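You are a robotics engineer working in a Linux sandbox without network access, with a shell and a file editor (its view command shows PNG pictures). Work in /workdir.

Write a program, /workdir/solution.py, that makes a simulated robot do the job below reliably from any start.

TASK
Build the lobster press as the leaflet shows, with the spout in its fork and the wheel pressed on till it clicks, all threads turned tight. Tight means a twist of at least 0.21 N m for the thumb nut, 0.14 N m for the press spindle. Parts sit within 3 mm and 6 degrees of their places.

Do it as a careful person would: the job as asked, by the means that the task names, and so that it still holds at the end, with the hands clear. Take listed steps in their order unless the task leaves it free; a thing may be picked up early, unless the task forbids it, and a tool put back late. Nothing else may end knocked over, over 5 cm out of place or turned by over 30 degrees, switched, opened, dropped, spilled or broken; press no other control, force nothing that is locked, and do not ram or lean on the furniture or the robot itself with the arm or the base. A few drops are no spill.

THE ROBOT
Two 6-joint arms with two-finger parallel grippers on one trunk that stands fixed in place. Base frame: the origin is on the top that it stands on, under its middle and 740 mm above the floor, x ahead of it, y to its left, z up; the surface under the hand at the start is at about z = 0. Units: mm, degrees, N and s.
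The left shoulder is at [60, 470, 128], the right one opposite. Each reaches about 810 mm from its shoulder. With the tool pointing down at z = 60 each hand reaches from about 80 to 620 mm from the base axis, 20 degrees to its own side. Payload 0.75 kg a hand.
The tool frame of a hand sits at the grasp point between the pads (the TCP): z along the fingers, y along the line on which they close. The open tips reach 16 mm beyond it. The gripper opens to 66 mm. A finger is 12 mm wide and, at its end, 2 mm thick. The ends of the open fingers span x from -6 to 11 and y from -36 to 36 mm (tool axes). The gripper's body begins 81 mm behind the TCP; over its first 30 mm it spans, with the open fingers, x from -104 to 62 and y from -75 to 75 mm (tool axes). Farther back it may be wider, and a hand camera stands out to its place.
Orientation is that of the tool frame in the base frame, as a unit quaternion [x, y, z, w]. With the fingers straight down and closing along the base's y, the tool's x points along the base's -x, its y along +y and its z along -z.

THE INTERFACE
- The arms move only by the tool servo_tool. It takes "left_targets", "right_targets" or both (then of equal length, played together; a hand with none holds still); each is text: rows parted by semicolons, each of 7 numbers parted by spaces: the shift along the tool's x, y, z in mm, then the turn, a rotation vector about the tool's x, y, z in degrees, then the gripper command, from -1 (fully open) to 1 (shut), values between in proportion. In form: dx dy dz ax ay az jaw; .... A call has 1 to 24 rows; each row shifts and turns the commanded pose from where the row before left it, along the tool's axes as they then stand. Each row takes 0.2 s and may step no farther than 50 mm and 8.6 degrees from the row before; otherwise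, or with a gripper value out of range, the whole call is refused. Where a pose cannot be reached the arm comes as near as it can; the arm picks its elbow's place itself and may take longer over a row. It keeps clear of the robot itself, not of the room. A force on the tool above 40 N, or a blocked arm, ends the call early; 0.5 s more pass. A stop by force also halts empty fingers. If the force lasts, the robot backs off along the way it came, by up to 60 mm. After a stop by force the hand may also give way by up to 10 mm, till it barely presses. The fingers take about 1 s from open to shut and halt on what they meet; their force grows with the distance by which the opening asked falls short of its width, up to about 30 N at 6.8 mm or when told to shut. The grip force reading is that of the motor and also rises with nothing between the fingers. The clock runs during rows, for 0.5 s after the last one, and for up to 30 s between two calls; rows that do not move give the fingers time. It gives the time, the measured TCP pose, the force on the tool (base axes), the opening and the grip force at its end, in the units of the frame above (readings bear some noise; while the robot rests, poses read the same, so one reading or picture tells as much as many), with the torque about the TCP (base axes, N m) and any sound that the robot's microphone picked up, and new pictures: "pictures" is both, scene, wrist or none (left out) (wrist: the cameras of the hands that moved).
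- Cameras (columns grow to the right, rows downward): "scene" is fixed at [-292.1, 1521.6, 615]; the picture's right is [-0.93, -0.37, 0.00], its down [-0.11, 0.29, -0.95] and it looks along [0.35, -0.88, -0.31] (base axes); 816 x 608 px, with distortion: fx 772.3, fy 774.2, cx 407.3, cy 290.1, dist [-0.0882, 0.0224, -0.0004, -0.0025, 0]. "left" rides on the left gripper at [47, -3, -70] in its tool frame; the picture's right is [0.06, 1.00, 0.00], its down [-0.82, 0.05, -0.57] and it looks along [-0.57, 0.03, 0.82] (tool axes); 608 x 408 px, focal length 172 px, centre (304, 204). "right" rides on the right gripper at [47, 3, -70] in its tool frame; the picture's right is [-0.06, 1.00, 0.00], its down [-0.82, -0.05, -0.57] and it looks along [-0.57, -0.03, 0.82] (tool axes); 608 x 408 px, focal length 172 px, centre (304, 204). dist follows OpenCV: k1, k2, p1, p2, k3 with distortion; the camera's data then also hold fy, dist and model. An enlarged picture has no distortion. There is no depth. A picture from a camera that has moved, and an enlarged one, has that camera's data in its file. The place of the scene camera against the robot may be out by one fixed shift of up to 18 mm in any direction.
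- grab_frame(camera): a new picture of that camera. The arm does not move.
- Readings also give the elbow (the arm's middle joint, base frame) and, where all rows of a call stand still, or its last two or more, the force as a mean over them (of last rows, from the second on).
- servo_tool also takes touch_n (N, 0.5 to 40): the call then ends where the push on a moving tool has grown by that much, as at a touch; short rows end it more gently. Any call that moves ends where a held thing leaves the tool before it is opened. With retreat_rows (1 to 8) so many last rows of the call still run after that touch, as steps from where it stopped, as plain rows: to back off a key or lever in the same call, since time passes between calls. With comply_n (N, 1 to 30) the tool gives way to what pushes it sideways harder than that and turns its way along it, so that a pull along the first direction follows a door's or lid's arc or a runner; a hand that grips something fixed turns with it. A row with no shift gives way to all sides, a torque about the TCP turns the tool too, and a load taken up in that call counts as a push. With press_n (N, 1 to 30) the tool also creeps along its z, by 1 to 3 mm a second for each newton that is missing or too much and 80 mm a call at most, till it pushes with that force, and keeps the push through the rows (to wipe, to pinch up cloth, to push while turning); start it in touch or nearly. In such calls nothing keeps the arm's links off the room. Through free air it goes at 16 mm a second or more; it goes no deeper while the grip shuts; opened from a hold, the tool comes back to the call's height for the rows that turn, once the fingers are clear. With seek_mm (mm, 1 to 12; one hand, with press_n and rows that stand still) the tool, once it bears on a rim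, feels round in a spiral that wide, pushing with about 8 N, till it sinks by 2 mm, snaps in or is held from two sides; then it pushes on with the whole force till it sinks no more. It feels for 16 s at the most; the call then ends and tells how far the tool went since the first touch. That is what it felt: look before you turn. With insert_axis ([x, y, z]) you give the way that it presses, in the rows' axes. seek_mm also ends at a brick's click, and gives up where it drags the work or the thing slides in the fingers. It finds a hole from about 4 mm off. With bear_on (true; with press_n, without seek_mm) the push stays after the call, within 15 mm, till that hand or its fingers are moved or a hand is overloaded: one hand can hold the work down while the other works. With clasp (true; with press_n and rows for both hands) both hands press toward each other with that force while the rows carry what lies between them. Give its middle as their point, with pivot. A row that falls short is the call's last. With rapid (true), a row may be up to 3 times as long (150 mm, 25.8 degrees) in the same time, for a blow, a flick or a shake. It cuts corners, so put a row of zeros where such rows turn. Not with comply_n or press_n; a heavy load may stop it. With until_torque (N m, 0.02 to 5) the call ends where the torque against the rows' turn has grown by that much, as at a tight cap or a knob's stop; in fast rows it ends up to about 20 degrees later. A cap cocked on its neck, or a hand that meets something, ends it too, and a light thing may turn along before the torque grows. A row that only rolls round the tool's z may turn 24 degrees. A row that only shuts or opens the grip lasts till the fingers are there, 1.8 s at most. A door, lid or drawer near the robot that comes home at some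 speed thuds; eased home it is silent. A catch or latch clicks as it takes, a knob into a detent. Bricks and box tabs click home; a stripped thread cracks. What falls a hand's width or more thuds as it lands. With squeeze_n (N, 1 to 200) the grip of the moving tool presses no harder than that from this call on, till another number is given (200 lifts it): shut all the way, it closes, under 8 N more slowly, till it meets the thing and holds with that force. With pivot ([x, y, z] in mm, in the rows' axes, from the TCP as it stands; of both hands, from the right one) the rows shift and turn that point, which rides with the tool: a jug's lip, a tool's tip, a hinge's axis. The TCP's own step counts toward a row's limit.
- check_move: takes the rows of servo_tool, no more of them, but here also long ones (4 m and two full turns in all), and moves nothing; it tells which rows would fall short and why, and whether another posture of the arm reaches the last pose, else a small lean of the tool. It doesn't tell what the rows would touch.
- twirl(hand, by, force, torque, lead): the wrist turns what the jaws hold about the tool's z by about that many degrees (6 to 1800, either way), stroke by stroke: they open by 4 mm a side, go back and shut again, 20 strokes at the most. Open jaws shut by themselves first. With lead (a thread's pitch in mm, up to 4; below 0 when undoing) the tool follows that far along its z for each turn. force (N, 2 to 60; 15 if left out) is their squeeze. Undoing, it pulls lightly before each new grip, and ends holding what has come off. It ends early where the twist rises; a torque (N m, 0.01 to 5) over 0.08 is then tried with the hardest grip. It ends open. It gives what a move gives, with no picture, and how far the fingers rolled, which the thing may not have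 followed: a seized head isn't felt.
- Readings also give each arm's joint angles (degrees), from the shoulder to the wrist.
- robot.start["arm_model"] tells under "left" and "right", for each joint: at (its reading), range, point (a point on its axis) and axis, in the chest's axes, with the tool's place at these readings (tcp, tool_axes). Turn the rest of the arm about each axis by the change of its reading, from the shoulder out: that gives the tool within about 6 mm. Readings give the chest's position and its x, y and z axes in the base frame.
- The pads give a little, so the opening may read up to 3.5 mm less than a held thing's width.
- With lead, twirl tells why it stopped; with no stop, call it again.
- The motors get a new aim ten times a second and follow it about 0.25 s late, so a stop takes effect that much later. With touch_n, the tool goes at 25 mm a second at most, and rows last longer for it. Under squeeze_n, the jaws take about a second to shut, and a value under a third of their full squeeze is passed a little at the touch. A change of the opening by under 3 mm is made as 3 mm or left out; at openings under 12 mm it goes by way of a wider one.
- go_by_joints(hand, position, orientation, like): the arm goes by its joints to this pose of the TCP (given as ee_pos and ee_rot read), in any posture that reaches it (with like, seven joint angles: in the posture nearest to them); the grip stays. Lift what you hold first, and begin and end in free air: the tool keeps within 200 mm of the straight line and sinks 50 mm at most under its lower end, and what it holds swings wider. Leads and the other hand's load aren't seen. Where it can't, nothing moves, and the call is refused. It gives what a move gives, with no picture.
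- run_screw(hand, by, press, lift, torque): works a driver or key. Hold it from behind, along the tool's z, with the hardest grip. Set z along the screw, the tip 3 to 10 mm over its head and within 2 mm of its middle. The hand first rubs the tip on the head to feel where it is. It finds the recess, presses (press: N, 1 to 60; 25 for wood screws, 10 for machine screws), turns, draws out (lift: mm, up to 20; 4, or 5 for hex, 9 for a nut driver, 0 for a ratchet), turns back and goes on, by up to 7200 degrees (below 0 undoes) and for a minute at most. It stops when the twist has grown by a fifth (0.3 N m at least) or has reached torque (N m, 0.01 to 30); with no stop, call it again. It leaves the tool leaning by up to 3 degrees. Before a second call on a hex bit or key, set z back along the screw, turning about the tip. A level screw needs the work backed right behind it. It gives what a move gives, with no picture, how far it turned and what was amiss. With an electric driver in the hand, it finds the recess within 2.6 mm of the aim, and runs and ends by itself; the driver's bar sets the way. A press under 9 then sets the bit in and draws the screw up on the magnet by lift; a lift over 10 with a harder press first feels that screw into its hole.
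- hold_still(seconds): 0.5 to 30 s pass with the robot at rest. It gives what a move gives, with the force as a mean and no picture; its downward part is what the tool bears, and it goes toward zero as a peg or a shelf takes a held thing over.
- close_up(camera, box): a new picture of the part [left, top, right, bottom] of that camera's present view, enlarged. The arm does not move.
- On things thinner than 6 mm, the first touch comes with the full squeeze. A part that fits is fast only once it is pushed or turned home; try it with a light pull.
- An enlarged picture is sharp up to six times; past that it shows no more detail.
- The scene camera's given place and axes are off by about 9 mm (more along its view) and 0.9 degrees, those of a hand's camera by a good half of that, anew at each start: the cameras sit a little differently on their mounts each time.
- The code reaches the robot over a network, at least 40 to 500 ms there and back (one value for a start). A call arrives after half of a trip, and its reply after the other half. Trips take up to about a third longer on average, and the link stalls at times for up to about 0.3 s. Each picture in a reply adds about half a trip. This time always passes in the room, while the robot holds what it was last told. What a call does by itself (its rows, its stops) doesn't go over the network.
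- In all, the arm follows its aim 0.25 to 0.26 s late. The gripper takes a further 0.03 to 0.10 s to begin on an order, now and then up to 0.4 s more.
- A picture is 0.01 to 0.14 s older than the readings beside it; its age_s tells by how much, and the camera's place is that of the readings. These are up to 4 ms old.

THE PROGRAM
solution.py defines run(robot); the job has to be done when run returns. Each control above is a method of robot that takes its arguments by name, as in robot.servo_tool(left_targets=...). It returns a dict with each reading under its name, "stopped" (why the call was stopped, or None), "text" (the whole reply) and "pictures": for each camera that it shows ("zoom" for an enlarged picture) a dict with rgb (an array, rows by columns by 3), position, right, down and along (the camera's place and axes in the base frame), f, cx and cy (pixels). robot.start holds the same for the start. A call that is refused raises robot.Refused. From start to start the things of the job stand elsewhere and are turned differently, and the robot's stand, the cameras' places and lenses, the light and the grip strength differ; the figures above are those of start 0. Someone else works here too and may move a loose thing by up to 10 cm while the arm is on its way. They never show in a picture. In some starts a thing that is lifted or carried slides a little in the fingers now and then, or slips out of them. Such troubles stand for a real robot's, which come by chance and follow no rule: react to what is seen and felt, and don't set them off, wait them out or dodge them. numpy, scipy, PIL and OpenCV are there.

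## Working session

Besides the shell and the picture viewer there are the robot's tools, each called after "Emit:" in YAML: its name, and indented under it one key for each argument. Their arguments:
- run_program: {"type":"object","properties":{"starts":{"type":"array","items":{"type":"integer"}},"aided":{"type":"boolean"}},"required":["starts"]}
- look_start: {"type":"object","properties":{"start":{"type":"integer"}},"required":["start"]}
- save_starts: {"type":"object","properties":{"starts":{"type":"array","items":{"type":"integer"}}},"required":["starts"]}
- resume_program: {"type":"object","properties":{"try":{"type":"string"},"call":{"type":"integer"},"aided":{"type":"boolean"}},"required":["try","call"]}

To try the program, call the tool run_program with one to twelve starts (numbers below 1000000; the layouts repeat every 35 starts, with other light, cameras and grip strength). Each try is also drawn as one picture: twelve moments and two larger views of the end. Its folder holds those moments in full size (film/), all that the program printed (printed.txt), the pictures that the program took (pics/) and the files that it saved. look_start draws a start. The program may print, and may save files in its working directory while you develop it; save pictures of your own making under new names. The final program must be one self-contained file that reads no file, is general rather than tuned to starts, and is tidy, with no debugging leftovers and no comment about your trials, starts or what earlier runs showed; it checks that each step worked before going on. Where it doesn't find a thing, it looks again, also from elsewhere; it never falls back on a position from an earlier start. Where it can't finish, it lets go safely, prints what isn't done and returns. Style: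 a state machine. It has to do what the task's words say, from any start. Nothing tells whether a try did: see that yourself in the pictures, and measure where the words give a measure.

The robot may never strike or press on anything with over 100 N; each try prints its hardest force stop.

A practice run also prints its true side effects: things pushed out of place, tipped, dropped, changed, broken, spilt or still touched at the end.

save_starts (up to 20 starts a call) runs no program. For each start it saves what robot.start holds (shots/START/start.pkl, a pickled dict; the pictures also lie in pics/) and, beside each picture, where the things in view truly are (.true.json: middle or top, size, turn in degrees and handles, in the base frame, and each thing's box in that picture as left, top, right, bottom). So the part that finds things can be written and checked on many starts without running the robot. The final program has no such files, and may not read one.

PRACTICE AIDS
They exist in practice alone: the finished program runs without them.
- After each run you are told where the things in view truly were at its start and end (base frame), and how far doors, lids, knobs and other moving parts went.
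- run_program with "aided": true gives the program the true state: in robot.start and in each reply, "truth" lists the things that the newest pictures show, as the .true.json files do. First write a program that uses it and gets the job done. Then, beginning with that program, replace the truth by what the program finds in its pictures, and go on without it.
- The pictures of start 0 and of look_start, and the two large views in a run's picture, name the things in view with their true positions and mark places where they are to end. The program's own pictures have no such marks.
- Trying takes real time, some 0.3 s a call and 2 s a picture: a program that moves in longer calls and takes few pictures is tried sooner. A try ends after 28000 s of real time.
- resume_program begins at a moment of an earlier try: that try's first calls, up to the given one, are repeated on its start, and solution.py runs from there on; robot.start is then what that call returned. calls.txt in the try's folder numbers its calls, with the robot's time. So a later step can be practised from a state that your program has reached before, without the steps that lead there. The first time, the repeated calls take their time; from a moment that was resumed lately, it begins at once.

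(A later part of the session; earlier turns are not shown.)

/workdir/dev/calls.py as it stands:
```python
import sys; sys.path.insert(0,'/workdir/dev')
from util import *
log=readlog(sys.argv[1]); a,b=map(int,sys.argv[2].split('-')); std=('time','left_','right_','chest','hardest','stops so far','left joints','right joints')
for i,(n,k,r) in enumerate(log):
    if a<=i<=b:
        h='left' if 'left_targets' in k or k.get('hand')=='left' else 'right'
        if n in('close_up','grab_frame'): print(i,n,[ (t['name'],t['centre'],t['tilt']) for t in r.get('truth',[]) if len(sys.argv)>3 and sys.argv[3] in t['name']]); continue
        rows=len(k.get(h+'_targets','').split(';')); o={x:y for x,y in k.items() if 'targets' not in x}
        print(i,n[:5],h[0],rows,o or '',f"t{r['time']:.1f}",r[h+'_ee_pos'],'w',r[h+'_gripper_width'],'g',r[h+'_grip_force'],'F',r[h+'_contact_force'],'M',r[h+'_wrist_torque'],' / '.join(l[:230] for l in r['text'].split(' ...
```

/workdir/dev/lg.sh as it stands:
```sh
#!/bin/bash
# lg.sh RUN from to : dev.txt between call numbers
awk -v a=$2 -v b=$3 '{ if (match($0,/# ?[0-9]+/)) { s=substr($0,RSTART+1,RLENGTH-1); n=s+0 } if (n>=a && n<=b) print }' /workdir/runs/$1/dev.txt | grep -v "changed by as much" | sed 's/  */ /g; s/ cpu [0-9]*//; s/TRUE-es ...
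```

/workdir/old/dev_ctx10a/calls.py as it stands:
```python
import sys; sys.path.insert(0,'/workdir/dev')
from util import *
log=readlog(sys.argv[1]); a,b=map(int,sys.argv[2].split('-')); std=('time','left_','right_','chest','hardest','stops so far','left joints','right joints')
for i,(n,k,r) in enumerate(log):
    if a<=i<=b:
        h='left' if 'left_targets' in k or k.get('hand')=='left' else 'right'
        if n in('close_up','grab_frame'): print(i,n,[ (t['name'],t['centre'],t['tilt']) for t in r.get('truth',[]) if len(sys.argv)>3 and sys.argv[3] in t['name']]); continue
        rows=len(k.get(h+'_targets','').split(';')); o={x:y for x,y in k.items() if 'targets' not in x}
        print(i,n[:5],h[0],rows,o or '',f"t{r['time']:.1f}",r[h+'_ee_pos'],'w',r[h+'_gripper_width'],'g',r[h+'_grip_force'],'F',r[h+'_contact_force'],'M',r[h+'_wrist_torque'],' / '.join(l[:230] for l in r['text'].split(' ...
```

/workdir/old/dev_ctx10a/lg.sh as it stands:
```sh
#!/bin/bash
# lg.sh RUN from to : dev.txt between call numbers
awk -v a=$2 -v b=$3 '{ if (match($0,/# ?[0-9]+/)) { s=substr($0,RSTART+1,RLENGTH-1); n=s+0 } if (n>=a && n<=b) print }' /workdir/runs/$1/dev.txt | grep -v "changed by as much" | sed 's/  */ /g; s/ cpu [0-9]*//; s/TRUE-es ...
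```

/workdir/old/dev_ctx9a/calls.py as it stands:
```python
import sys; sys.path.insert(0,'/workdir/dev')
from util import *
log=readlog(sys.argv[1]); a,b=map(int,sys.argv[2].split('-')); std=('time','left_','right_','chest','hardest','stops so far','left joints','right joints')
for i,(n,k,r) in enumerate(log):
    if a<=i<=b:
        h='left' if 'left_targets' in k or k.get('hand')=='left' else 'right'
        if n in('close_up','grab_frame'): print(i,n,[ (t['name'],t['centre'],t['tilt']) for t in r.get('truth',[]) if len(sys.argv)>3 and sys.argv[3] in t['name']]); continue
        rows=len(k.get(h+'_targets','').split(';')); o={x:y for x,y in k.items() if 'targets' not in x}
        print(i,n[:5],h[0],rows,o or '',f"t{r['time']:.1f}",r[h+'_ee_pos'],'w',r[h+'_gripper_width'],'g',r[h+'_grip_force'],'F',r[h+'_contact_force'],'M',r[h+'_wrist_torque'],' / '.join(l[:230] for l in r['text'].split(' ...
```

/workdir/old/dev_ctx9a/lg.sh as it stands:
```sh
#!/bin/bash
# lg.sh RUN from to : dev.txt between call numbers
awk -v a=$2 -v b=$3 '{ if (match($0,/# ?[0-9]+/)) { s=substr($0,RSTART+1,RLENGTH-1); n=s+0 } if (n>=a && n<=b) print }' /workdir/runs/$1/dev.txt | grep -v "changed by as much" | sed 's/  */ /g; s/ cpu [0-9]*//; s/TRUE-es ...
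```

```bash
cd /workdir; dev/lg.sh 039_start19 420 545 170 | head -60; python3 dev/calls.py 039_start19 444-470 nut | cut -c1-200
```

```text
 #420 in hand w 27.0 share 0.79/92 moved [-0.1 0.0 0.0 -0.1 -0.1 -0.0] T [-4.2 1.6 2.1] tilt 1/1
CHOOSE nut #427 t 719
 route 5.6 left open 40.0 direct lean 20->20
TAKE nut #427 t 719
 #430 recheck share 0.85/97 grade 0.90 T [-4.4 0.9 2.9] tilt 0/0
 #438 in hand w 26.0 share 0.86/90 moved [-0.9 -0.2 -1.0 -0.0 0.1 -0.0] T [-4.5 0.7 2. ] tilt 1/1
CARRY nut #438 t 736
 #440 in hand w 26.0 share 0.86/90 moved [-0.0 -0.0 0.1 0.1 0.2 0.0] T [-4.5 2.8 1.1] tilt 1/1
 #442 register share 0.94/127 [ 0.1 -1.2 -0.1]
 #448 lower left -2.1 [0.9 1.3 -2.1 -0.7 -0.4 0.1] F [ 0.5 -0.7 -9. ] w 26.0
FASTEN nut #448 t 748
TIGHTEN nut #453 t 756
 #453 strokes left lean 22 span 128.0 turned 40
 # 462 heard: thud
!! TROUBLE #464 tighten: the fingers missed the nut
RECOVER nut #464 t 782
 #471 follow_press share 0.87/704 T [-4.9 1.9 0. ] tilt 0/0
CHOOSE nut #471 t 792
FIND nut #471 t 792
 #475 hunt nut 0.17 [456. 96. 202.] t2 | 0.16 [458. 96. 199.] t2 T [-169.2 2.3 -17.1] tilt 0/2
 #475 hunt nut 0.17 [462. 96. 194.] t90 | 0.16 [451. 96. 196.] t91 T [ -17.5 -53.4 -157.8] tilt 168/90
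 #477 hunt nut 0.00 [473. 116. 35.] t1 | 0.00 [415. 150. 18.] t1 T [-28.2 -73.1 0.6] tilt 168/1
 #477 hunt nut 0.00 [442. 131. 18.] t90 | 0.00 [472. 125. 18.] t90 T [ 3.5 -88.1 17.9] tilt 168/90
 #479 hunt nut 0.00 [477. 120. 35.] t2 | 0.00 [449. 125. 35.] t1 T [-31.7 -76.6 0.7] tilt 168/2
 #479 hunt nut 0.00 [462. 131. 34.] t100 | 0.00 [441. 142. 36.] t90 T [-17.3 -87.9 1.9] tilt 168/100
 #482 hunt nut 0.00 [459. -1. 18.] t2 | 0.00 [456. -9. 35.] t2 T [-13.8 44.4 17.9] tilt 168/2
 #482 hunt nut 0.00 [ 502. -109. 15.] t103 | 0.00 [467. 2. 18.] t91 T [-57.1 151.8 21.3] tilt 168/103
 #485 hunt nut 0.00 [390. 250. 18.] t0 | 0.00 [289. 152. 36.] t0 T [ 55.4 -206.8 18.4] tilt 168/0
 #485 hunt nut 0.08 [400. 156. 36.] t90 | 0.06 [402. 143. 36.] t88 T [ 44.8 -112.7 -0.2] tilt 168/90
 #488 hunt nut 0.00 [270. 34. 36.] t4 | 0.00 [ 357. -148. 18.] t3 T [ 17.4 63.8 149. ] tilt 0/4
 #488 hunt nut 0.00 [308. -82. 17.] t96 | 0.00 [ 370. -158. 38.] t85 T [137.4 125.4 19.2] tilt 168/96
 #491 hunt nut 0.00 [520. 41. 18.] t0 T [-74.9 2.2 17.9] tilt 168/0
 #491 hunt nut 0.00 [528. 61. 18.] t89 | 0.00 [528. 21. 19.] t84 T [-82.7 -18. 18.4] tilt 168/89
 #494 hunt nut 0.00 [772. -63. 17.] t4 | 0.00 [ 588. -142. 18.] t1 T [-327.2 106.4 18.8] tilt 168/4
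 #494 hunt nut 0.00 [773. -75. 18.] t95 | 0.00 [772. -90. 18.] t92 T [-328.3 118.1 18. ] tilt 168/95
 #497 hunt nut 0.00 [424. 249. 18.] t2 | 0.00 [463. 257. 18.] t3 T [ 21.3 -206.3 18.1] tilt 168/2
 #497 hunt nut 0.00 [472. 339. 19.] t87 | 0.00 [473. 423. 19.] t87 T [ -27.4 -296.4 17.5] tilt 168/87
 #499 hunt nut 0.00 [387. 225. 18.] t1 | 0.00 [425. 302. 16.] t1 T [ 57.5 -181.7 17.9] tilt 168/1
 #499 hunt nut 0.00 [209. 258. 18.] t88 | 0.00 [390. 253. 19.] t91 T [ 78.2 -160. 166.7] tilt 0/88
 #501 hunt nut 0.00 [568. 306. 18.] t0 | 0.00 [586. 305. 18.] t1 T [-123. -262.5 18. ] tilt 168/0
 #501 hunt nut 0.00 [774. 211. 19.] t82 | 0.00 [771. 238. 18.] t93 T [-329.1 -167.7 16.8] tilt 168/82
 #504 hunt nut 0.00 [ 453. -284. 17.] t1 | 0.00 [ 387. -162. 17.] t0 T [ -8.4 327.1 18.6] tilt 168/1
 #504 hunt nut 0.00 [ 491. -287. 17.] t92 | 0.00 [ 492. -266. 17.] t95 T [-46.4 329.5 19.1] tilt 168/92
 #507 hunt nut 0.00 [258. 153. 18.] t2 | 0.00 [255. 134. 18.] t2 T [ 28.7 -55. 166.9] tilt 0/2
 #507 hunt nut 0.00 [263. 117. 18.] t93 | 0.00 [253. 75. 19.] t90 T [ 24.4 -19. 167.1] tilt 0/93
 #510 hunt nut 0.00 [ 453. -213. 18.] t1 | 0.00 [ 355. -259. 18.] t1 T [ -8.1 255.8 18.3] tilt 168/1
 #510 hunt nut 0.00 [ 278. -340. 19.] t84 | 0.00 [ 444. -324. 19.] t86 T [166.9 383.1 16.8] tilt 168/84
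 #512 hunt nut 0.00 [ 9. 55. 18.] t1 | 0.00 [265. 29. 18.] t3 T [278.5 42.9 166.6] tilt 0/1
 #512 hunt nut 0.00 [256. 44. 20.] t85 | 0.00 [ 9. 60. 18.] t91 T [ 31.1 54.1 165.1] tilt 0/85
 #514 hunt nut 0.00 [ 534. -132. 19.] t1 | 0.00 [ 641. -377. 18.] t0 T [-88.8 175.3 17.5] tilt 168/1
 #514 hunt nut 0.00 [ 705. -143. 17.] t89 | 0.00 [ 709. -151. 18.] t92 T [-260. 186.4 18.8] tilt 168/89
 #517 hunt nut 0.00 [103. 378. 18.] t0 | 0.00 [122. 396. 18.] t0 T [ 183.5 -280.1 167.2] tilt 0/0
 #517 hunt nut 0.00 [117. 395. 18.] t90 | 0.00 [ 78. 368. 18.] t91 T [ 170.4 -297.1 167. ] tilt 0/90
 #519 hunt nut 0.00 [407. 632. 18.] t1 | 0.00 [464. 445. 17.] t0 T [-120.2 -533.9 166.9] tilt 0/1
 #519 hunt nut 0.00 [413. 623. 17.] t97 | 0.00 [473. 372. 19.] t86 T [-126.2 -525.2 167.9] tilt 0/97
 #521 hunt nut 0.00 [381. 579. 17.] t1 | 0.00 [284. 555. 17.] t3 T [ -94.4 -481.1 167.7] tilt 0/1
 #521 hunt nut 0.00 [284. 464. 18.] t91 | 0.00 [275. 502. 19.] t90 T [ 3.4 -365.8 167.4] tilt 0/91
 #524 hunt nut 0.00 [ 234. -261. 18.] t1 | 0.00 [ 234. -237. 19.] t1 T [211.1 303.8 17.7] tilt 168/1
 #524 hunt nut 0.00 [ 239. -152. 19.] t90 | 0.00 [ 218. -175. 18.] t90 T [206.2 194.7 17.2] tilt 168/90
 #527 hunt nut 0.00 [763. 620. 18.] t1 | 0.00 [636. 455. 18.] t0 T [-318.3 -577.3 18.5] tilt 168/1
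444 servo l 1  t744.2 [455.0, 72.8, 205.1] w 26.0 g 33.0 F [0.1, 0.5, -1.3] M [0.06, -0.03, 0.01] 
445 servo l 2 {'touch_n': 9.0} t745.3 [456.0, 73.3, 192.7] w 26.0 g 32.8 F [5.7, -4.2, 1.7] M [0.09, 0.07, -0.03] 
446 servo l 1 {'touch_n': 9.0} t746.6 [455.9, 73.8, 192.1] w 26.0 g 32.8 F [-0.6, 2.6, 6.8] M [0.13, 0.26, -0.09] 
447 servo l 1 {'touch_n': 11.700000000000001} t747.4 [455.9, 73.8, 192.0] w 26.0 g 32.8 F [-1.7, 3.4, 11.2] M [0.11, 0.18, -0.01] 
448 servo l 1  t748.2 [455.9, 73.6, 192.1] w 26.0 g 33.2 F [0.5, -0.7, -9.0] M [-0.14, -0.18, 0.0] 
449 servo l 7 {'until_torque': 0.13} t750.3 [459.1, 72.3, 201.1] w 26.0 g 33.0 F [-5.0, 3.3, -2.4] M [-0.02, -0.08, 0.03] 
450 servo l 1  t751.3 [459.0, 72.7, 200.9] w 40.0 g 0.3 F [-0.4, 0.9, 0.4] M [-0.01, 0.01, 0.03] 
451 servo l 7 {'until_torque': 0.2} t753.3 [457.8, 72.5, 193.9] w 40.0 g 0.0 F [6.1, -5.0, 1.7] M [0.08, 0.08, -0.02] 
452 servo l 4  t754.7 [451.4, 87.2, 238.1] w 40.0 g 0.1 F [0.5, -1.1, -1.0] M [-0.04, -0.12, 0.02] 
453 servo l 1  t755.9 [450.9, 87.7, 244.4] w 66.0 g 0.1 F [-1.1, 1.8, -2.1] M [-0.09, -0.09, 0.01] 
454 servo l 21  t761.2 [443.8, 85.9, 238.7] w 66.0 g 0.0 F [5.5, -4.6, 3.0] M [0.07, 0.1, 0.01] 
455 servo l 1  t762.4 [443.8, 85.7, 239.4] w 40.0 g 0.0 F [1.8, -1.9, 0.6] M [-0.07, -0.04, -0.01] 
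456 servo l 4 {'touch_n': 10.0} t765.3 [453.5, 73.3, 201.7] w 40.1 g 0.6 F [0.1, -1.2, 1.1] M [0.07, 0.08, -0.01] 
457 servo l 1 {'touch_n': 10.0} t766.1 [454.4, 73.1, 197.8] w 40.0 g 0.0 F [0.1, 0.9, 1.7] M [0.06, 0.05, 0.02] 
458 servo l 9 {'until_torque': 0.2} t768.5 [453.7, 70.0, 200.8] w 40.0 g 0.1 F [-3.9, 6.3, -2.8] M [-0.06, 0.0, -0.06] 
459 servo l 1  t769.3 [453.6, 70.4, 200.0] w 40.0 g 0.1 F [2.1, -1.0, 1.0] M [0.01, 0.05, -0.03] 
460 servo l 1  t770.5 [453.7, 70.2, 200.1] w 26.4 g 32.7 F [-0.8, 0.4, 1.9] M [-0.03, -0.02, -0.02] 
461 servo l 18 {'until_torque': 0.13} t775.7 [457.9, 72.1, 203.0] w 26.0 g 32.5 F [-1.8, -1.1, 2.2] M [-0.03, -0.08, 0.05] 
462 servo l 1  t776.8 [458.3, 73.5, 201.1] w 40.1 g 0.0 F [1.4, -0.6, 1.6] M [0.03, 0.08, -0.02] heard: thud
463 servo l 18 {'until_torque': 0.2} t781.0 [454.1, 70.2, 198.9] w 40.1 g 0.1 F [-4.5, 5.8, -2.2] M [-0.06, -0.01, -0.04] 
464 servo l 1  t782.2 [454.1, 70.3, 199.0] w 0.0 g 25.1 F [-3.9, 6.3, -2.2] M [-0.09, -0.05, -0.02] 
465 servo l 1  t783.2 [454.6, 69.7, 196.8] w 16.0 g 0.0 F [2.3, -3.3, 1.8] M [0.07, 0.09, 0.03] 
466 servo l 5 {'touch_n': 20.0} t786.3 [429.6, 69.1, 240.5] w 16.0 g 0.0 F [0.4, 0.3, -0.9] M [-0.09, -0.05, -0.07] 
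467 servo l 1 {'touch_n': 20.0} t787.2 [429.5, 67.6, 241.6] w 16.0 g 0.1 F [1.5, -1.5, -1.5] M [-0.1, -0.03, -0.02] 
468 servo l 1 {'touch_n': 20.0} t788.0 [424.7, 71.9, 248.6] w 16.0 g 0.1 F [-1.2, 0.9, 0.5] M [-0.1, -0.05, -0.06] 
469 servo l 1  t789.5 [425.8, 69.1, 239.5] w 66.0 g 0.0 F [2.0, -2.1, -1.0] M [0.1, 0.05, 0.06] 
470 servo l 10  t792.1 [307.6, 162.7, 369.4] w 66.0 g 0.1 F [1.7, -2.9, 3.4] M [0.09, 0.0, 0.03] 
```

```bash
cd /workdir; cat dev/i_work.py
```

```text
from h_grip import *


# ------------------------------------------------------------------ taking and setting down

class Hold:
    """A thing in the fingers, its pose in the tool's frame, and how often it has come to grief in this grip."""

    def __init__(self, thing, grips, T):
        self.thing, self.grips, self.T, self.mishaps = thing, grips, T, 0


class Bench:
    """The press as far as it is built, and the hands' work on it."""

    def __init__(self, room, base):
        self.room, self.base, self.built = room, base, [base]

    def recheck(self, arm, thing):
        """Looks closely at a thing where it is thought to lie, and corrects its pose."""
        view, kind, others = arm.look(thing.surroundings), thing.kind, self.room.but(thing)
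        loose = belief(8, 4, 6, 3)
        prior = belief(8, 0.3, 6, 0.8) if self.room.stand(thing) else loose
        yaws = (-6, 0, 6) if kind in (POT, YOKE, WHEEL) or thing.tilt > 45 else (0,)
        poses = [pivoted(thing.T, thing.middle, about(UP, yaw)) for yaw in yaws]
        fit = search(view, kind.model, poses, lattice(12, 1.5), 1.5, prior, screens(others), expected=thing.T)
        if kind in (*STACKED, YOKE, WHEEL) and fit.share < 0.8:
            tips = [thing.T] + [thing.tipped(a, tip) for a in range(0, 360, 45) for tip in (7, 14, 21)]
            other = search(view, kind.model, tips, lattice(14, 2), 2, loose, screens(others), keep=6)
            if other.clarity > fit.clarity + 0.06 and angle(other.T[:3, 2], fit.T[:3, 2]) > 3:
                fit, prior = other, loose
        if kind is POT:
            fit = refine([view], kind.model, handle_first(view, fit.T, 30), prior, screens(others), (4, 2.5, 1.2))
        if grade([view], kind, fit.T, others) < 0.25:
            raise Trouble(f"the {kind.name} is not where it was")
        thing.T = fit.T

    def reach_for(self, thing, plan):
        """Brings the open hand before a thing; tells whether that lies as the plan has it."""
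        arm, planned = plan.arm, thing.T
        self.room.use(arm)
        self.room.travel(arm, backed(thing.T @ plan.grip, BACK_OFF))
        self.recheck(arm, thing)
        shift, degrees = apart(planned @ plan.grip, thing.T @ plan.grip)
        if shift > 11 or degrees > 12:
            return False
        if apart(arm.tool, backed(thing.T @ plan.grip, BACK_OFF))[0] > 8:
            arm.go(backed(thing.T @ plan.grip, BACK_OFF))
            self.recheck(arm, thing)
        return True

    def pinch(self, arm, grips, goal, name):
        """Shuts the fingers at a pose, and again a little higher or lower if they hold a little too much or little."""
        for _ in range(4):
            if arm.feel(goal, 10, free=True) and apart(arm.tool, goal)[0] > 5:
                raise Trouble(f"the fingers met something on their way to the {name}")
            arm.settle(goal, 0.9, PINCH, 3)
            before = arm.tool
            arm.grip(0)
            if grips.fits(arm.width):
                return before
            if arm.width < 1 or abs(arm.width - grips.width) > 7:
                break
            goal = backed(goal, np.copysign(2.0, arm.width - grips.width))
            arm.grip(grips.opening)
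        raise Trouble(f"the fingers missed the {name}")

    def take(self, thing, plan, lift):
        """Grips a thing as planned and lifts it."""
        arm, goal = plan.arm, thing.T @ plan.grip
        arm.grip(plan.grips.opening)
        arm.go(backed(goal, 32))
        arm.settle(backed(goal, 32), 1.5)
        held = inverse(self.pinch(arm, plan.grips, goal, thing.kind.name)) @ thing.T
        arm.load = Hold(thing, plan.grips, shifted(held, (inverse(plan.grip) - held)[:3, 3] * [0, 1, 0]))
        clear = lifted(arm.tool, lift)
        if arm.feel(clear, 16, free=True) and arm.tool[2, 3] < clear[2, 3] - 12:
            raise Trouble(f"the {thing.kind.name} is stuck")
        self.inspect(arm)

    def find_in_hand(self, arm, others=()):
        """Finds how the held thing sits in the fingers; gives the share of its edges that show."""
        hold, kind = arm.load, arm.load.thing.kind
        hold.thing.T = arm.tool @ hold.T
        view, others = arm.look(hold.thing.surroundings), screens(others)
        end_on = kind is NUT and angle(hold.T[:3, 2], -UP) < 30
        expected, prior, best = view.tool @ hold.T, belief(3, 0.5 if end_on else 4), None
        axis = 1.7 * hold.T[:3, 2] if kind is YOKE else np.array([1, 0, 0])
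        slides = (0, 14, 28) if kind is COLUMN else (0,)
        for reach, roll, tip, slide in ((4, 3, 8, 0), *((15, 4, 35, slide) for slide in slides)):
            turns = [about((0, 1, 0), b) @ turn(axis * np.radians(a * roll))
                     for a in range(-2, 3) for b in np.linspace(-tip, tip, 2 * round(tip / 5) + 1)]
            held = shifted(hold.T, -slide * view.tool[2, :3] * [1, 0, 1])
            poses = [view.tool @ pivoted(held, PINCH, R) for R in ([np.eye(3)] if end_on else turns)]
            step = max(1.0, reach / 8)
            shifts = lattice(reach, step, view.tool[:3, 0], view.tool[:3, 2])
            fit = search(view, kind.model, poses, shifts, 1.5 * step, prior, others, expected=expected)
            if best is None or fit.clarity > best.clarity + 0.05:
                best = fit
            if best.share > (0.82 if kind is COLUMN else 0.65):
                break
        if kind is POT:
            best = refine([view], kind.model, handle_first(view, best.T, 16), prior, others, (2.5, 1.5, 1.2))
        if best.share > 0.5:
            hold.T, hold.thing.T = inverse(view.tool) @ best.T, best.T
        return best.share

    def inspect(self, arm):
        if not arm.holding or self.find_in_hand(arm) < (0.3 if arm.load.grips.fits(arm.width) else 0.5):
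            raise Trouble(f"the {arm.load.thing.kind.name} does not show in the fingers")

    def register(self, view, point, thing, guides):
        """The shift from where the press is known to where the picture shows it, about a point."""
        centre = pose(point)
        hiding = screens([thing, *(other for other in self.built if other not in guides)])
        fit = search(view, Group(guides, centre), [centre], lattice(6, 1.5), 1.5, belief(1.5, 0.1, 0.5, 0.7), hiding,
                     expected=centre)
        if fit.share < 0.35 and fit.count > 110:
            raise Trouble("the press does not show where it stood")
        return fit.T @ inverse(centre) if fit.share > 0.45 and fit.share * fit.count > 15 else np.eye(4)

    def guides(self):
        """The parts of the press to go by; those stacked in the middle have some play."""
        return [thing for thing in self.built if thing.kind not in STACKED]

    def aside(self, arm, hover, rod):
        """A pose near the one over the rods from which the held column or yoke does not hide them."""
        kind = arm.load.thing.kind
        if kind is COLUMN:
            ahead, side = level(heading(hover[:3, 2])), 26 * hover[:3, 1] * [1, 1, 0]
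            shifts = [s * side - back * ahead - 20 * UP for back in (22, 45, 70) for s in (-1, 1)]
        else:
            shifts = [s * 32 * rod[:3, 1] for s in (-1, 1)]
        poses = np.array([shifted(hover, shift) for shift in shifts])
        joints = arm.linkage.solve(poses)
        cost = arm.linkage.strain(joints) + arm.linkage.burden(joints, kind.weight)
        cost += np.linalg.norm(shifts, axis=1) / 20 + [6 * (not arm.sees(T, rod[:3, 3])) for T in poses]
        cost += [0 if self.room.margin(arm, q[None]) > 8 else np.inf for q in joints]
        return poses[cost.argmin()] if np.isfinite(cost.min()) else hover

    def sight(self, arm, end, drop):
        """Looks at the place where the held thing is to enter; gives the thing's end as seen, first over the opening
        that takes it and then on the base's own axis."""
        hold, kind = arm.load, arm.load.thing.kind
        hover = lifted(end @ inverse(hold.T), drop + headroom(kind))
        if kind in (COLUMN, YOKE):
            hover = self.aside(arm, hover, lifted(end, drop - 25))
        arm.settle(hover, 4.0)
        mouth = apply(lifted(end, drop), kind.corners * [1, 1, 0] + around(0, 24, 24, 24))
        view = arm.look(mouth)
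        hold.thing.T = view.tool @ hold.T
        seat = self.register(view, mouth.mean(0), hold.thing, self.guides()) @ end
        if kind in STACKED[1:]:
            return self.register(view, mouth.mean(0), hold.thing, self.built) @ end, seat
        return seat, seat

    def lower(self, arm, goal, drop):
        """Lets the held thing down from over its opening; gives how far above its goal the hand has ended."""
        for height, touch in ((drop - 9, 9), (4, 12), (-5, 7)):
            useful = height < 0 or 2 < height < arm.tool[2, 3] - goal[2, 3] - 3
            if useful and (arm.feel(lifted(goal, height), touch) or arm.tool[2, 3] > goal[2, 3] + height + 4):
                break
        return arm.tool[2, 3] - goal[2, 3]

    def centre(self, arm, seat):
        """Eases a held thing that has some play off its seat, and brings it over the middle."""
        foot = arm.load.T[:3, 3]
        miss = (seat[:3, 3] - apply(arm.tool, foot)) * [1, 1, 0]
        arm.settle(shifted(arm.tool, miss + 2 * UP), 0.6, foot, 7)

    def insert(self, arm, end, drop):
        """Lowers the held thing from over its place onto its seat, `drop` mm from where it begins to enter."""
        hold, kind = arm.load, arm.load.thing.kind
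        entry, seat = self.sight(arm, end, drop)
        goal, foot = entry @ inverse(hold.T), hold.T[:3, 3]
        arm.go(lifted(goal, drop + 7))
        arm.settle(lifted(goal, drop + 7), 0.6, foot, 6)
        left = self.lower(arm, goal, drop)
        if left > min(4.0, 0.3 * drop):
            arm.press(8, 3, seek_mm=6, insert_axis=[float(v) for v in -arm.tool[2, :3]])
            found = (apply(arm.tool, foot) - apply(goal, foot)) * [1, 1, 0]
            if np.linalg.norm(found) > 9:
                raise Trouble(f"the {kind.name} has slid off its place")
            left = self.lower(arm, shifted(goal, found), drop)
        unsure = kind in (*STACKED, COLUMN, YOKE) or (kind is not NUT and left > 4.5)
        if unsure and self.find_in_hand(arm, self.built) > 0.55:
            left = hold.thing.T[2, 3] - seat[2, 3] if hold.thing.tilt < 5 else np.inf
        if left > min(4.5, 0.75 * drop):
            raise Trouble(f"the {kind.name} does not go down onto its seat")
        if kind in STACKED:
            self.centre(arm, seat)

    def press_home(self, arm):
        """Presses the held thing down till it clicks."""
        for force in (20, 26, 30, 30):
            if not arm.clicks:
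                arm.press(force, 8)
        if not arm.clicks:
            raise Trouble(f"the {arm.load.thing.kind.name} does not click")

    def put_down(self, arm, end):
        """Sets the held thing on the counter."""
        thing, height = arm.load.thing, headroom(arm.load.thing.kind)
        self.room.travel(arm, lifted(end @ inverse(arm.load.T), height))
        height = 12 if self.find_in_hand(arm) > 0.5 else height
        goal = end @ inverse(arm.load.T)
        arm.go(lifted(goal, height))
        arm.settle(lifted(goal, height), 3.0)
        arm.feel(lifted(goal, -7), 5)
        self.release(arm)
        thing.T = shifted(end, (thing.middle - apply(end, thing.kind.middle)) * [1, 1, 0])

    def release(self, arm):
        """Opens the fingers and draws them back."""
        opening = arm.load.grips.opening
        arm.let_go()
        arm.grip(opening)
        arm.go(backed(arm.tool, BACK_OFF), 20)
        arm.grip(66)

    def retreat(self, arm):
        """Draws a hand out of a tight place: up with what it still holds, or else open and back along its fingers."""
        while arm.holding:
            thing, height = arm.load.thing, arm.tool[2, 3]
            thing.T = arm.tool @ arm.load.T
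            if min(thing.bounds[0][2], *(other.distance(thing.skin).min() for other in self.room.but(thing))) > 14:
                return
            arm.feel(lifted(arm.tool, 25), 16)
            if arm.tool[2, 3] < height + 5:
                break
        arm.let_go()
        if arm.jaw > -1:
            if arm.jaw == 1:
                arm.grip(min(arm.width + 16, 66))
            arm.feel(backed(arm.tool, 55), 20)
            arm.grip(66)

    def shows_seated(self, view, thing, within):
        """Tells whether the picture has the thing so near to where it belongs on the press."""
        seat = self.register(view, thing.middle, thing, self.guides()) @ thing.T
        fit = search(view, thing.kind.model, [seat], lattice(5, 1), 1.5, belief(3, 1, 3, 1.5), screens(self.built))
        miss = gap(seat, fit.T)
        near = np.hypot(*miss[:2]) < within and abs(miss[2]) < 4.5 and apart(seat, fit.T)[1] < 5
        return near and grade([view], thing.kind, fit.T, self.built) > 0.25

    def follow_press(self, arm):
        """Looks with an empty hand whether the press still stands where it stood, and where it has gone if not."""
        group, point = Group(self.guides(), self.base.T), self.base.T[:3, 3] + 60 * UP
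        stack = screens(thing for thing in self.built if thing.kind in STACKED)
        for reach, yaw in ((12, 0), (112, 45), (112, -45)):
            poses = [self.base.T @ upright((0, 0, 0), a) for a in range(-reach // 3, reach // 3 + 1, 4)]
            for view in self.room.watch(arm, point, around(point, 110 + reach, 110 + reach), 380, yaw, 25):
                step = 3 if reach < 20 else 8
                fit = search(view, group, poses, lattice(reach, step), step, belief(12, 0.1, 5, 0.7),
                             stack if reach < 20 else (), keep=6)
                if fit.share > 0.45 and fit.count > 100:
                    if max(apart(self.base.T, fit.T)) > 2:
                        move = upright(fit.T[:3, 3] * [1, 1, 0], heading(fit.T[:3, 0])) @ inverse(self.base.T)
                        for thing in self.built:
                            thing.T = move @ thing.T
                    return
        raise Trouble("the press is nowhere to be seen")
```

```bash
cd /workdir; cat dev/c_arm.py; cat dev/calls.py
```

```text
from b_kin import *


# ------------------------------------------------------------------ the hands

class Trouble(Exception):
    """A step cannot go on as planned."""


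def finger_edges(width):
    """The edges of the fingers that the hand's camera sees sharply, in tool axes."""
    lines = []
    for side in (-1, 1):
        ends = [((8.8, -0.07, 16), (-0.75, -0.07, 16), (0, 0, 1), 8),
                ((-0.75, -0.07, 16), (-22.7, 6.06, -43.8), (-1, 0, 0), 30),
                ((8.8, 2, 16), (16, 16.9, -18.8), (1, 0, 0), 20)]
        lines += [(*(np.add([a, b], (0, width / 2, 0)) * (1, side, 1)), out, count) for a, b, out, count in ends]
    return Model(Wire(lines))


def finger_screen(width):
    """What the fingers and their rail hide from the hand's camera, in tool axes."""
    tip = box((-1.4, 9.4), (-0.6, 2.5), (16.6,)) + box((-27,), (6.2, 26), (-54,)) + box((18.5,), (4.5, 22), (-30,))
    root = box((18,), (4.5, 22), (-30,)) + box((31.5,), (6, 27.5), (-48, -60)) + box((-26, 22), (7, 29), (-55, -80))
    blocks = [np.add(corners, (0, width / 2, 0)) * (1, side, 1)
              for side in (-1, 1) for corners in (tip + box((18,), (7, 26), (-60,)), root)]
    return Model(*(Block(b, step=99) for b in blocks + [box((-30, 30), (-76, 76), (-110, -79))]))


def camera_of(picture):
    axes = np.column_stack([picture["right"], picture["down"], picture["along"]])
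    return pose(picture["position"], Rotation.from_matrix(axes).as_matrix())


def between(A, B, step=8.0, degrees=3.0):
    """Poses on the straight way from A to B, without A."""
    d = gap(A, B)
    count = int(max(np.linalg.norm(d[:3]) / step, np.degrees(np.linalg.norm(d[3:])) / degrees)) + 1
    return np.array([nudged(A, d * (k + 1) / count) for k in range(count)])


class Arm:
    """One arm with its gripper and camera. Its poses are true ones: the readings plus the joints' offsets."""

    PLAY = np.radians([0.14, 0.66, 0.44, 0.18, 0.2, 0.24])

    def __init__(self, robot, name):
        self.robot, self.name = robot, name
        self.linkage = Linkage(robot.start["arm_model"][name], np.array(robot.start["chest position"]))
        self.read = self.aim = self.linkage.first
        self.offsets, self.lag = np.zeros(6), np.zeros(6)
        self.jaw, self.load, self.clicks = -1.0, None, 0
        self.lens = {key: robot.start["pictures"][name][key] for key in ("f", "cx", "cy")}
        self.told_mount = inverse(self.linkage.forward(self.read)) @ camera_of(robot.start["pictures"][name])
        self.mount = self.told_mount
        self.note(robot.start)

    @property
    def joints(self):
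        return self.read + self.offsets

    @property
    def tool(self):
        return self.linkage.forward(self.joints)

    @property
    def holding(self):
        return self.load is not None and self.width > 0.8

    def note(self, reply):
        name = self.name
        tool = pose(reply[name + "_ee_pos"], Rotation.from_quat(reply[name + "_ee_rot"]).as_matrix())
        q = self.linkage.angles(reply[name + "_joint angles"])
        J = self.linkage.jacobian(q) * np.array([1, 1, 1, 700, 700, 700])[:, None]
        miss = gap(self.linkage.forward(q), tool) * [1, 1, 1, 700, 700, 700]
        self.read = q + np.linalg.solve(J.T @ J + 200.0 ** 2 * np.eye(6), J.T @ miss)
        self.width = reply[name + "_gripper_width"]
        self.torque = np.array(reply[name + "_wrist_torque"])
        sounds = " ".join(line for line in reply["text"].split("\n") if line.startswith("heard"))
        self.clicks += "snap" in sounds or "click" in sounds

    def paced(self, path, speed):
        """Picks joint angles for rows of about `speed` mm, with gentle ends, from a closely spaced path."""
        path = np.vstack([self.joints, path])
        poses = self.linkage.forward(path)
        steps = np.array([gap(a, b) for a, b in zip(poses, poses[1:])])
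        cost = np.maximum(np.linalg.norm(steps[:, :3], axis=1) / speed,
                          np.degrees(np.linalg.norm(steps[:, 3:], axis=1)) / 8.0)
        rows = np.r_[0, np.cumsum(cost + 1e-6)]
        ease = [0.5] if rows[-1] > 1.5 else []
        lengths = np.r_[ease, np.ones(int(np.ceil(rows[-1] - 2 * sum(ease)))), ease]
        at = np.cumsum(lengths) / lengths.sum() * rows[-1]
        return np.column_stack([np.interp(at, rows, joint) for joint in path.T])

    def aims(self, path):
        """Commands that take the joints along the path: each leads its joint by the play that friction leaves."""
        path, lead, aims = path - self.offsets, np.zeros(6), []
        for q, step in zip(path, np.diff(path, axis=0, prepend=[self.read])):
            rate = np.clip(step * len(path) / np.radians(0.1), -1, 1)
            lead = rate + 0.6 * lead * (1 - np.abs(rate))
            aims.append(q + self.PLAY * lead)
        return np.clip(aims, *(self.linkage.limits + (0.01, -0.01)).T)

    def play(self, aims, jaws=None, **options):
        """Sends rows through these commanded joint angles; tells whether they were stopped, as options allow."""
        targets = zip(self.linkage.forward(aims), [self.jaw] * len(aims) if jaws is None else jaws)
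        poses, jaws = [self.linkage.forward(self.aim)], []
        for T, jaw in targets:
            way = between(poses[-1], T, 49.5, 8.5)
            poses, jaws = poses + list(way), jaws + [jaw] * len(way)
        for first in range(0, len(jaws), 24):
            rows = []
            for a, b, jaw in zip(poses[first:], poses[first + 1:first + 25], jaws[first:]):
                step = inverse(a) @ b
                rows.append(" ".join(f"{v:.4f}" for v in (*step[:3, 3], *np.degrees(turn_of(step[:3, :3])), jaw)))
            reply = self.robot.servo_tool(**{self.name + "_targets": ";".join(rows)}, **options)
            self.note(reply)
            self.jaw, self.aim = jaws[first + len(rows) - 1], self.linkage.solve(poses[first + len(rows)])
            stop = reply["stopped"] or next((s for s in reply["text"].split("\n") if "out of reach" in s), None)
            if stop:
                self.aim = self.aim_after_stop(poses[first:first + 25], stop)
                if "left the tool" in stop:
                    self.let_go()
                    raise Trouble(f"a part slipped out of the {self.name} hand")
                shift, degrees = apart(self.linkage.forward(self.read), poses[-1])
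                if not options and (reply["stopped"] or shift > 14 or degrees > 6):
                    raise Trouble(f"the {self.name} arm did not get through: {stop}")
                return True
        return False

    def let_go(self):
        """Notes that the load has left the hand here."""
        if self.load:
            self.load.thing.T = self.tool @ self.load.T
        self.load = None

    def aim_after_stop(self, poses, reason):
        if "on the row's line" not in reason:
            return self.read
        way = np.vstack([between(a, b, 0.3) for a, b in zip(poses, poses[1:])])
        miss = np.linalg.norm(way[:, :3, 3] - self.linkage.forward(self.read)[:3, 3], axis=1)
        return self.linkage.solve(way[miss.argmin()])

    def follow(self, path, speed=46.0, free=True, **options):
        """Moves along closely spaced joint angles. In free air, what is left over tells where the command lies."""
        aims, expected = self.aims(self.paced(path, speed)), self.read
        for aim in aims:
            expected = np.clip(expected, aim - self.PLAY, aim + self.PLAY)
        stop = self.play(aims, **options)
        far = np.abs(path[-1] - path[0]).max() > 0.1
        self.lag = (0.8 if far else 0.55) * np.clip(self.read - expected, -0.02, 0.02) * (not stop)
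        self.aim = self.aim + free * self.lag
        return stop

    def go(self, T, speed=30.0, **options):
        """Moves straight to a pose."""
        return self.follow(self.linkage.solve(between(self.tool, T)), speed, **options)

    def feel(self, T, touch, free=False):
        """Moves slowly toward a pose, on past the joints' friction and lag; tells whether something is in the way."""
        way, lead, stalls = unit(gap(self.tool, T)[:3]), 0.0, 0
        for _ in range(14):
            before, aim = self.tool, shifted(T, lead * way)
            stopped = self.go(aim, 15, free=False, touch_n=touch * (1 + 0.3 * stalls))
            miss, moved = gap(self.tool, T)[:3], gap(before, self.tool)[:3] @ way
            short = miss @ way
            if stopped and np.linalg.norm(miss - short * way) > 8:
                break
            if short < 2:
                self.aim = self.aim + (self.lag if free else self.linkage.solve(T) - self.linkage.solve(aim))
                return False
            stalls = stalls + 1 if moved < 0.9 else 0
            if stalls > 1:
                break
            lead += 0 if stopped else min(short, 5)
        if not stopped:
            self.play([self.read])
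        return True

    def settle(self, T, within=0.7, point=(0, 0, 0), tries=4):
        """Corrects the pose till this point of the tool lies within so many mm of its place, sideways above all."""
        for _ in range(tries):
            miss = apply(T, point) - apply(self.tool, point)
            if np.linalg.norm(miss * [1, 1, 0.4]) < within and np.linalg.norm(gap(self.tool, T)[3:]) < 0.012:
                return
            self.go(T)

    def grip(self, width):
        """Opens or shuts the fingers to a width while the arm stands still."""
        self.play([self.aim], [1 - width / 33.0])

    def press(self, force, rows, **options):
        """Bears on what the hand touches for so many still rows."""
        self.play([self.aim] * rows, press_n=force, **options)
        self.aim = self.read

    def sees(self, T, point):
        """Tells whether the camera has this point well within its picture when the tool is at a pose."""
        c = apply(inverse(T @ self.mount), point)
        return bool((self.lens["f"] * np.abs(c[:2]) < 0.95 * c[2] * np.array([self.lens["cx"], self.lens["cy"]])).all())

    def window(self, points, margin=6.0):
        """The part of the camera's picture that holds these points, in the picture's own proportions."""
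        c = apply(inverse(self.tool @ self.mount), points)
        half = np.array([self.lens["cx"], self.lens["cy"]])
        pixels = np.clip(half + self.lens["f"] * c[:, :2] / np.maximum(c[:, 2:], 5), 0, 2 * half)
        low, high = pixels.min(0) - margin, pixels.max(0) + margin
        size = half * np.clip(((high - low) / (2 * half)).max(), 0.2, 1)
        middle = np.clip((low + high) / 2, size, 2 * half - size)
        return [int(round(v)) for v in (*(middle - size), *(middle + size))]

    def look(self, points=None):
        """A new picture from the hand's camera, whole or enlarged on these points."""
        if points is None:
            return self.view(self.robot.grab_frame(camera=self.name)["pictures"][self.name])
        return self.view(self.robot.close_up(camera=self.name, box=self.window(points))["pictures"]["zoom"])

    def view(self, picture):
        read = self.linkage.solve(camera_of(picture) @ inverse(self.told_mount))
        view = View(picture, None)
        view.arm, view.read, view.fingers = self, read, finger_screen(self.width)
        return self.place(view)

    def place(self, view):
        """Sets where the view's camera and fingers were, by what is now known of the arm."""
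        view.tool = self.linkage.forward(view.read + self.offsets)
        view.camera, view.screens = view.tool @ self.mount, [(view.fingers, view.tool)]
        return view
import sys; sys.path.insert(0,'/workdir/dev')
from util import *
log=readlog(sys.argv[1]); a,b=map(int,sys.argv[2].split('-')); std=('time','left_','right_','chest','hardest','stops so far','left joints','right joints')
for i,(n,k,r) in enumerate(log):
    if a<=i<=b:
        h='left' if 'left_targets' in k or k.get('hand')=='left' else 'right'
        if n in('close_up','grab_frame'): print(i,n,[ (t['name'],t['centre'],t['tilt']) for t in r.get('truth',[]) if len(sys.argv)>3 and sys.argv[3] in t['name']]); continue
        rows=len(k.get(h+'_targets','').split(';')); o={x:y for x,y in k.items() if 'targets' not in x}
        print(i,n[:5],h[0],rows,o or '',f"t{r['time']:.1f}",r[h+'_ee_pos'],'w',r[h+'_gripper_width'],'g',r[h+'_grip_force'],'F',r[h+'_contact_force'],'M',r[h+'_wrist_torque'],' / '.join(l[:230] for l in r['text'].split('\n') if not l.startswith(std)))
```

```bash
cd /workdir; for s in 24 31 7 30 23 33 14; do echo == $s; grep "TROUBLE" runs/039_start$s/dev.txt | cut -c1-100; done
```

```text
== 24
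!! TROUBLE #246 check: the yoke does not show on its seat
!! TROUBLE #348 tighten: the fingers missed the nut
!! TROUBLE #538 tighten: the fingers missed the nut
== 31
!! TROUBLE #458 tighten: the fingers missed the nut
== 7
!! TROUBLE #123 check: the basket does not show on its seat
!! TROUBLE #277 take: a part slipped out of the right hand
!! TROUBLE #332 take: the fingers missed the nut
== 30
!! TROUBLE #130 check: the basket does not show on its seat
!! TROUBLE #489 take: the fingers missed the nut
== 23
!! TROUBLE #522 take: the fingers missed the spindle
!! TROUBLE #563 take: the spindle is not where it was
!! TROUBLE #575 take: the spindle is not where it was
!! TROUBLE #615 take: the fingers missed the spindle
!! TROUBLE #652 choose: neither hand can get at the spindle
!! TROUBLE #687 take: the spindle is not where it was
== 33
!! TROUBLE #261 carry: the yoke has slid off its place
== 14
!! TROUBLE #529 take: the fingers met something on their way to the spindle
```

```bash
cd /workdir; dev/lg.sh 039_start24 318 365 150; python3 dev/calls.py 039_start24 326-348 nut | cut -c1-150; echo; dev/lg.sh 039_start24 515 550 150;  python3 dev/calls.py 039_start24 519-538 nut | cut -c1-150
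```

```text
 #321 in hand w 26.1 share 0.83/76 moved [-1.0 -0.3 2.5 -0.1 -0.1 -0.0] T [-3. 1.6 0.3] tilt 0/1
CARRY nut #321 t 549
 #324 in hand w 25.9 share 0.77/77 moved [-0.9 0.1 1.9 -0.1 0.1 -0.0] T [-1.8 1.9 0.3] tilt 4/0
 #325 register share 0.80/248 [-0.1 -0.4 0.3]
 #337 lower left -5.5 [2.9 -0.4 -5.5 -2.7 -1.9 0.6] F [-1.2 0.2 12. ] w 25.9
FASTEN nut #337 t 575
 # 339 heard: thud
TIGHTEN nut #342 t 583
 #342 strokes left lean 0 span 332.0 turned 16
!! TROUBLE #348 tighten: the fingers missed the nut
RECOVER nut #348 t 600
 #353 follow_press share 0.81/753 T [-3.7 0.7 0. ] tilt 0/0
CHOOSE nut #353 t 612
FIND nut #353 t 612
 #357 hunt nut 0.02 [335. 132. 193.] t3 | 0.01 [324. 105. 193.] t4 T [ 146.1 -141.1 -179.7] tilt 90/3
 #357 hunt nut 0.04 [298. 122. 201.] t93 | 0.03 [286. 116. 203.] t91 T [ 183.2 -131.2 -188.3] tilt 90/93
 #359 hunt nut 0.00 [423. 224. 36.] t3 | 0.00 [315. 150. 35.] t1 T [ 57.8 -232.6 -23. ] tilt 90/3
 #359 hunt nut 0.00 [292. 168. 18.] t88 | 0.00 [292. 168. 37.] t88 T [ 189.3 -177.2 -5.5] tilt 90/88
 #361 hunt nut 0.05 [228. 142. 18.] t1 | 0.01 [235. 146. 36.] t0 T [ 253.2 -151. -4.8] tilt 90/1
 #361 hunt nut 0.04 [232. 148. 36.] t91 | 0.04 [223. 140. 18.] t91 T [ 248.8 -156.7 -22.9] tilt 90/91
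 #364 hunt nut 0.06 [450. -33. 36.] t2 | 0.00 [ 372. -138. 17.] t1 T [ 31.1 24. -23.4] tilt 90/2
 #364 hunt nut 0.16 [446. -25. 35.] t93 | 0.10 [454. -20. 19.] t91 T [ 34.6 15.6 -21.6] tilt 90/93
326 servo l 2  t562.5 [325.7, 98.0, 212.2] w 25.9 g 33.4 F [3.9, -5.5, 0.4] M [0.04, 0.08, 0.01] 
327 servo l 1  t563.5 [325.0, 97.6, 212.8] w 25.9 g 33.1 F [-1.3, 2.9, -2.4] M [0.03, -0.03, 0.02] 
328 servo l 1  t564.5 [324.9, 96.0, 213.5] w 25.9 g 32.8 F [-3.5, 4.3, -2.2] M [0.02, 0.03, 0.0] 
329 servo l 1  t565.7 [324.5, 96.8, 211.4] w 25.9 g 33.2 F [0.6, -0.4, 0.8] M [0.04, 0.01, 0.03] 
330 servo l 1  t566.7 [324.8, 95.9, 213.3] w 25.9 g 33.4 F [-2.4, 2.8, -3.0] M [-0.06, -0.03, -0.01] 
331 servo l 2 {'touch_n': 9.0} t568.1 [325.0, 96.4, 204.6] w 25.9 g 33.0 F [2.6, -3.4, 5.6] M [0.09, 0.12, 0.02] 
332 servo l 1 {'touch_n': 9.0} t569.5 [326.4, 95.7, 203.1] w 25.9 g 33.4 F [1.0, -0.3, 13.9] M [0.14, 0.12, -0.02] 
333 servo l 2 {'touch_n': 9.0} t570.9 [328.7, 95.4, 198.7] w 26.1 g 32.3 F [3.5, -2.6, 13.8] M [0.1, 0.14, -0.04] 
334 servo l 2 {'touch_n': 9.0} t572.2 [329.1, 95.3, 196.1] w 26.1 g 33.4 F [4.1, -3.4, 17.1] M [0.13, 0.07, 0.01] 
335 servo l 1 {'touch_n': 7.0} t573.2 [329.0, 95.3, 195.9] w 25.9 g 33.6 F [1.0, -0.9, 7.2] M [-0.12, 0.01, 0.01] 
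336 servo l 1 {'touch_n': 9.1} t574.2 [328.3, 95.9, 195.5] w 25.9 g 32.8 F [5.4, -4.9, 14.0] M [0.02, 0.1, -0.02] 
337 servo l 1  t575.3 [328.0, 96.1, 195.5] w 25.9 g 33.2 F [-1.2, 0.2, 12.0] M [0.15, 0.16, -0.03] 
338 servo l 4 {'until_torque': 0.13} t577.0 [327.1, 94.6, 195.2] w 25.9 g 33.0 F [-3.8, 3.8, 9.2] M [0.16, 0.1, 0.05] 
339 servo l 1  t578.2 [328.6, 94.0, 189.6] w 40.0 g 0.0 F [-0.6, -0.6, 1.2] M [0.11, 0.05, -0.04] heard: thud
340 servo l 4 {'until_torque': 0.2} t579.9 [327.2, 95.9, 183.0] w 40.0 g 0.1 F [2.8, -3.6, 1.6] M [0.07, 0.05, 0.0] 
341 servo l 4  t581.5 [325.3, 98.1, 221.0] w 40.0 g 0.1 F [-2.8, 3.7, -2.4] M [-0.08, -0.04, 0.01] 
342 servo l 1  t583.1 [325.6, 97.8, 221.8] w 66.0 g 0.0 F [-3.0, 4.0, -1.9] M [-0.08, -0.02, 0.01] 
343 servo l 21  t588.6 [322.3, 95.8, 239.0] w 66.0 g 0.0 F [3.5, -5.5, 3.2] M [0.08, 0.06, -0.01] 
344 servo l 1  t590.0 [322.4, 95.7, 239.4] w 40.0 g 0.2 F [4.6, -4.9, 1.4] M [-0.04, -0.01, 0.04] 
345 servo l 1  t591.0 [324.3, 97.9, 244.4] w 40.0 g 0.0 F [-1.6, 2.3, -1.7] M [-0.07, -0.03, 0.01] 
346 servo l 4 {'touch_n': 10.0} t593.5 [324.8, 97.3, 200.3] w 40.0 g 0.1 F [3.8, -4.6, 1.3] M [0.05, 0.06, 0.06] 
347 servo l 22 {'until_torque': 0.2} t598.7 [323.1, 99.0, 200.0] w 40.0 g 0.0 F [3.0, -3.8, 0.4] M [0.07, 0.08, 0.0] 
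348 servo l 1  t600.3 [323.3, 98.8, 200.1] w 0.0 g 25.3 F [2.8, -4.7, 2.3] M [0.05, 0.06, 0.01] 

 #518 in hand w 25.8 share 0.45/41 moved [0.0 0.0 0.0 0.0 0.0 0.0] T [ 2.8 4.8 -15.9] tilt 126/88
CARRY nut #518 t 979
 #521 in hand w 25.8 share 0.50/42 moved [0.0 0.0 0.0 0.0 0.0 0.0] T [ -9.9 -11. 3.8] tilt 38/1
 #522 register share 0.75/328 [-0.2 -0. 0.3]
 #528 lower left -5.4 [-0.2 0.5 -5.4 0.1 0.2 0.0] F [-3.6 2.9 -0.1] w 25.8
FASTEN nut #528 t 996
 # 529 heard: thud
TIGHTEN nut #531 t 1001
 #531 strokes left lean 0 span 332.0 turned 0
!! TROUBLE #538 tighten: the fingers missed the nut
RECOVER nut #538 t 1019
 #543 follow_press share 0.81/769 T [-3.7 0.7 0. ] tilt 0/0
CHOOSE nut #543 t 1031
FIND nut #543 t 1031
 #547 hunt nut 0.03 [288. 120. 205.] t3 | 0.02 [286. 108. 190.] t0 T [-128.1 -81.8 -19.7] tilt 0/3
 #547 hunt nut 0.08 [287. 116. 196.] t88 | 0.06 [297. 120. 195.] t93 T [-127. -78.4 -11.1] tilt 0/88
 #549 hunt nut 0.00 [315. 150. 35.] t1 | 0.00 [311. -3. 36.] t2 T [180.5 -53.6 -21.3] tilt 0/1
 #549 hunt nut 0.00 [293. 168. 37.] t88 | 0.00 [292. 168. 18.] t88 T [203.4 -71.6 -22.5] tilt 0/88
519 servo l 24  t985.5 [338.5, 90.2, 235.0] w 25.8 g 33.0 F [5.9, -3.5, -0.5] M [0.07, -0.01, -0.04] 
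520 servo l 7  t987.7 [324.8, 105.8, 234.4] w 25.8 g 32.9 F [-0.2, -0.6, -0.1] M [0.05, 0.02, -0.09] 
521 close_up [('thumb nut', [160.0, 38.0, 185.0], 0), ('thumb nut', [311.0, 85.0, 242.0], 38)]
522 close_up [('thumb nut', [160.0, 38.0, 185.0], 0), ('thumb nut', [311.0, 85.0, 242.0], 38)]
523 servo l 2  t990.5 [326.2, 104.9, 202.4] w 25.8 g 33.0 F [0.8, -1.0, 0.2] M [-0.02, 0.07, -0.04] 
524 servo l 1  t991.6 [326.2, 104.7, 201.2] w 25.8 g 33.5 F [1.4, -1.4, -0.6] M [0.01, 0.02, -0.08] 
525 servo l 1  t992.6 [326.0, 105.2, 201.3] w 25.8 g 33.0 F [-2.5, 0.9, -1.9] M [0.03, -0.06, 0.06] 
526 servo l 1  t993.6 [327.0, 105.6, 201.6] w 25.8 g 33.3 F [-0.5, 0.4, -1.8] M [-0.01, 0.03, -0.02] 
527 servo l 2 {'touch_n': 9.0} t995.4 [325.9, 106.2, 185.8] w 25.8 g 33.2 F [1.1, -0.7, 1.3] M [-0.03, 0.04, -0.06] 
528 servo l 1 {'touch_n': 7.0} t996.4 [326.7, 105.9, 185.2] w 25.8 g 32.5 F [-3.6, 2.9, -0.1] M [0.13, -0.06, 0.03] 
529 servo l 1  t997.8 [326.9, 105.8, 185.5] w 39.8 g 0.0 F [-2.6, 1.4, -0.5] M [0.06, -0.05, 0.07] heard: thud
530 servo l 4  t999.4 [354.4, 137.9, 198.5] w 39.8 g 0.1 F [-4.3, 2.0, -0.4] M [-0.05, -0.05, 0.13] 
531 servo l 1  t1000.9 [354.3, 138.4, 198.2] w 65.8 g 0.0 F [-3.3, 0.9, -0.5] M [-0.01, -0.01, 0.06] 
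532 servo l 21  t1006.5 [324.0, 95.5, 244.2] w 65.8 g 0.2 F [2.8, -4.9, 2.4] M [0.06, 0.05, 0.0] 
533 servo l 1  t1008.0 [324.0, 95.7, 241.8] w 39.8 g 0.0 F [4.1, -5.2, 2.6] M [0.07, 0.08, -0.01] 
534 servo l 1  t1009.0 [324.1, 97.0, 242.9] w 39.8 g 0.1 F [3.8, -4.7, 2.3] M [0.02, -0.07, -0.02] 
535 servo l 4 {'touch_n': 10.0} t1011.5 [323.1, 97.9, 200.1] w 39.8 g 0.1 F [4.4, -5.1, 1.2] M [0.13, 0.06, 0.0] 
536 servo l 22 {'until_torque': 0.2} t1016.7 [323.7, 99.4, 200.8] w 39.8 g 0.0 F [1.3, -3.0, 0.3] M [0.08, 0.07, 0.01] 
537 servo l 1  t1017.7 [323.2, 98.7, 201.5] w 39.8 g 0.0 F [-2.9, 2.4, -0.7] M [0.03, -0.05, -0.01] 
538 servo l 1  t1019.1 [323.0, 98.6, 200.9] w 0.0 g 26.3 F [-2.7, 4.1, -2.0] M [-0.06, -0.06, -0.01] 
```

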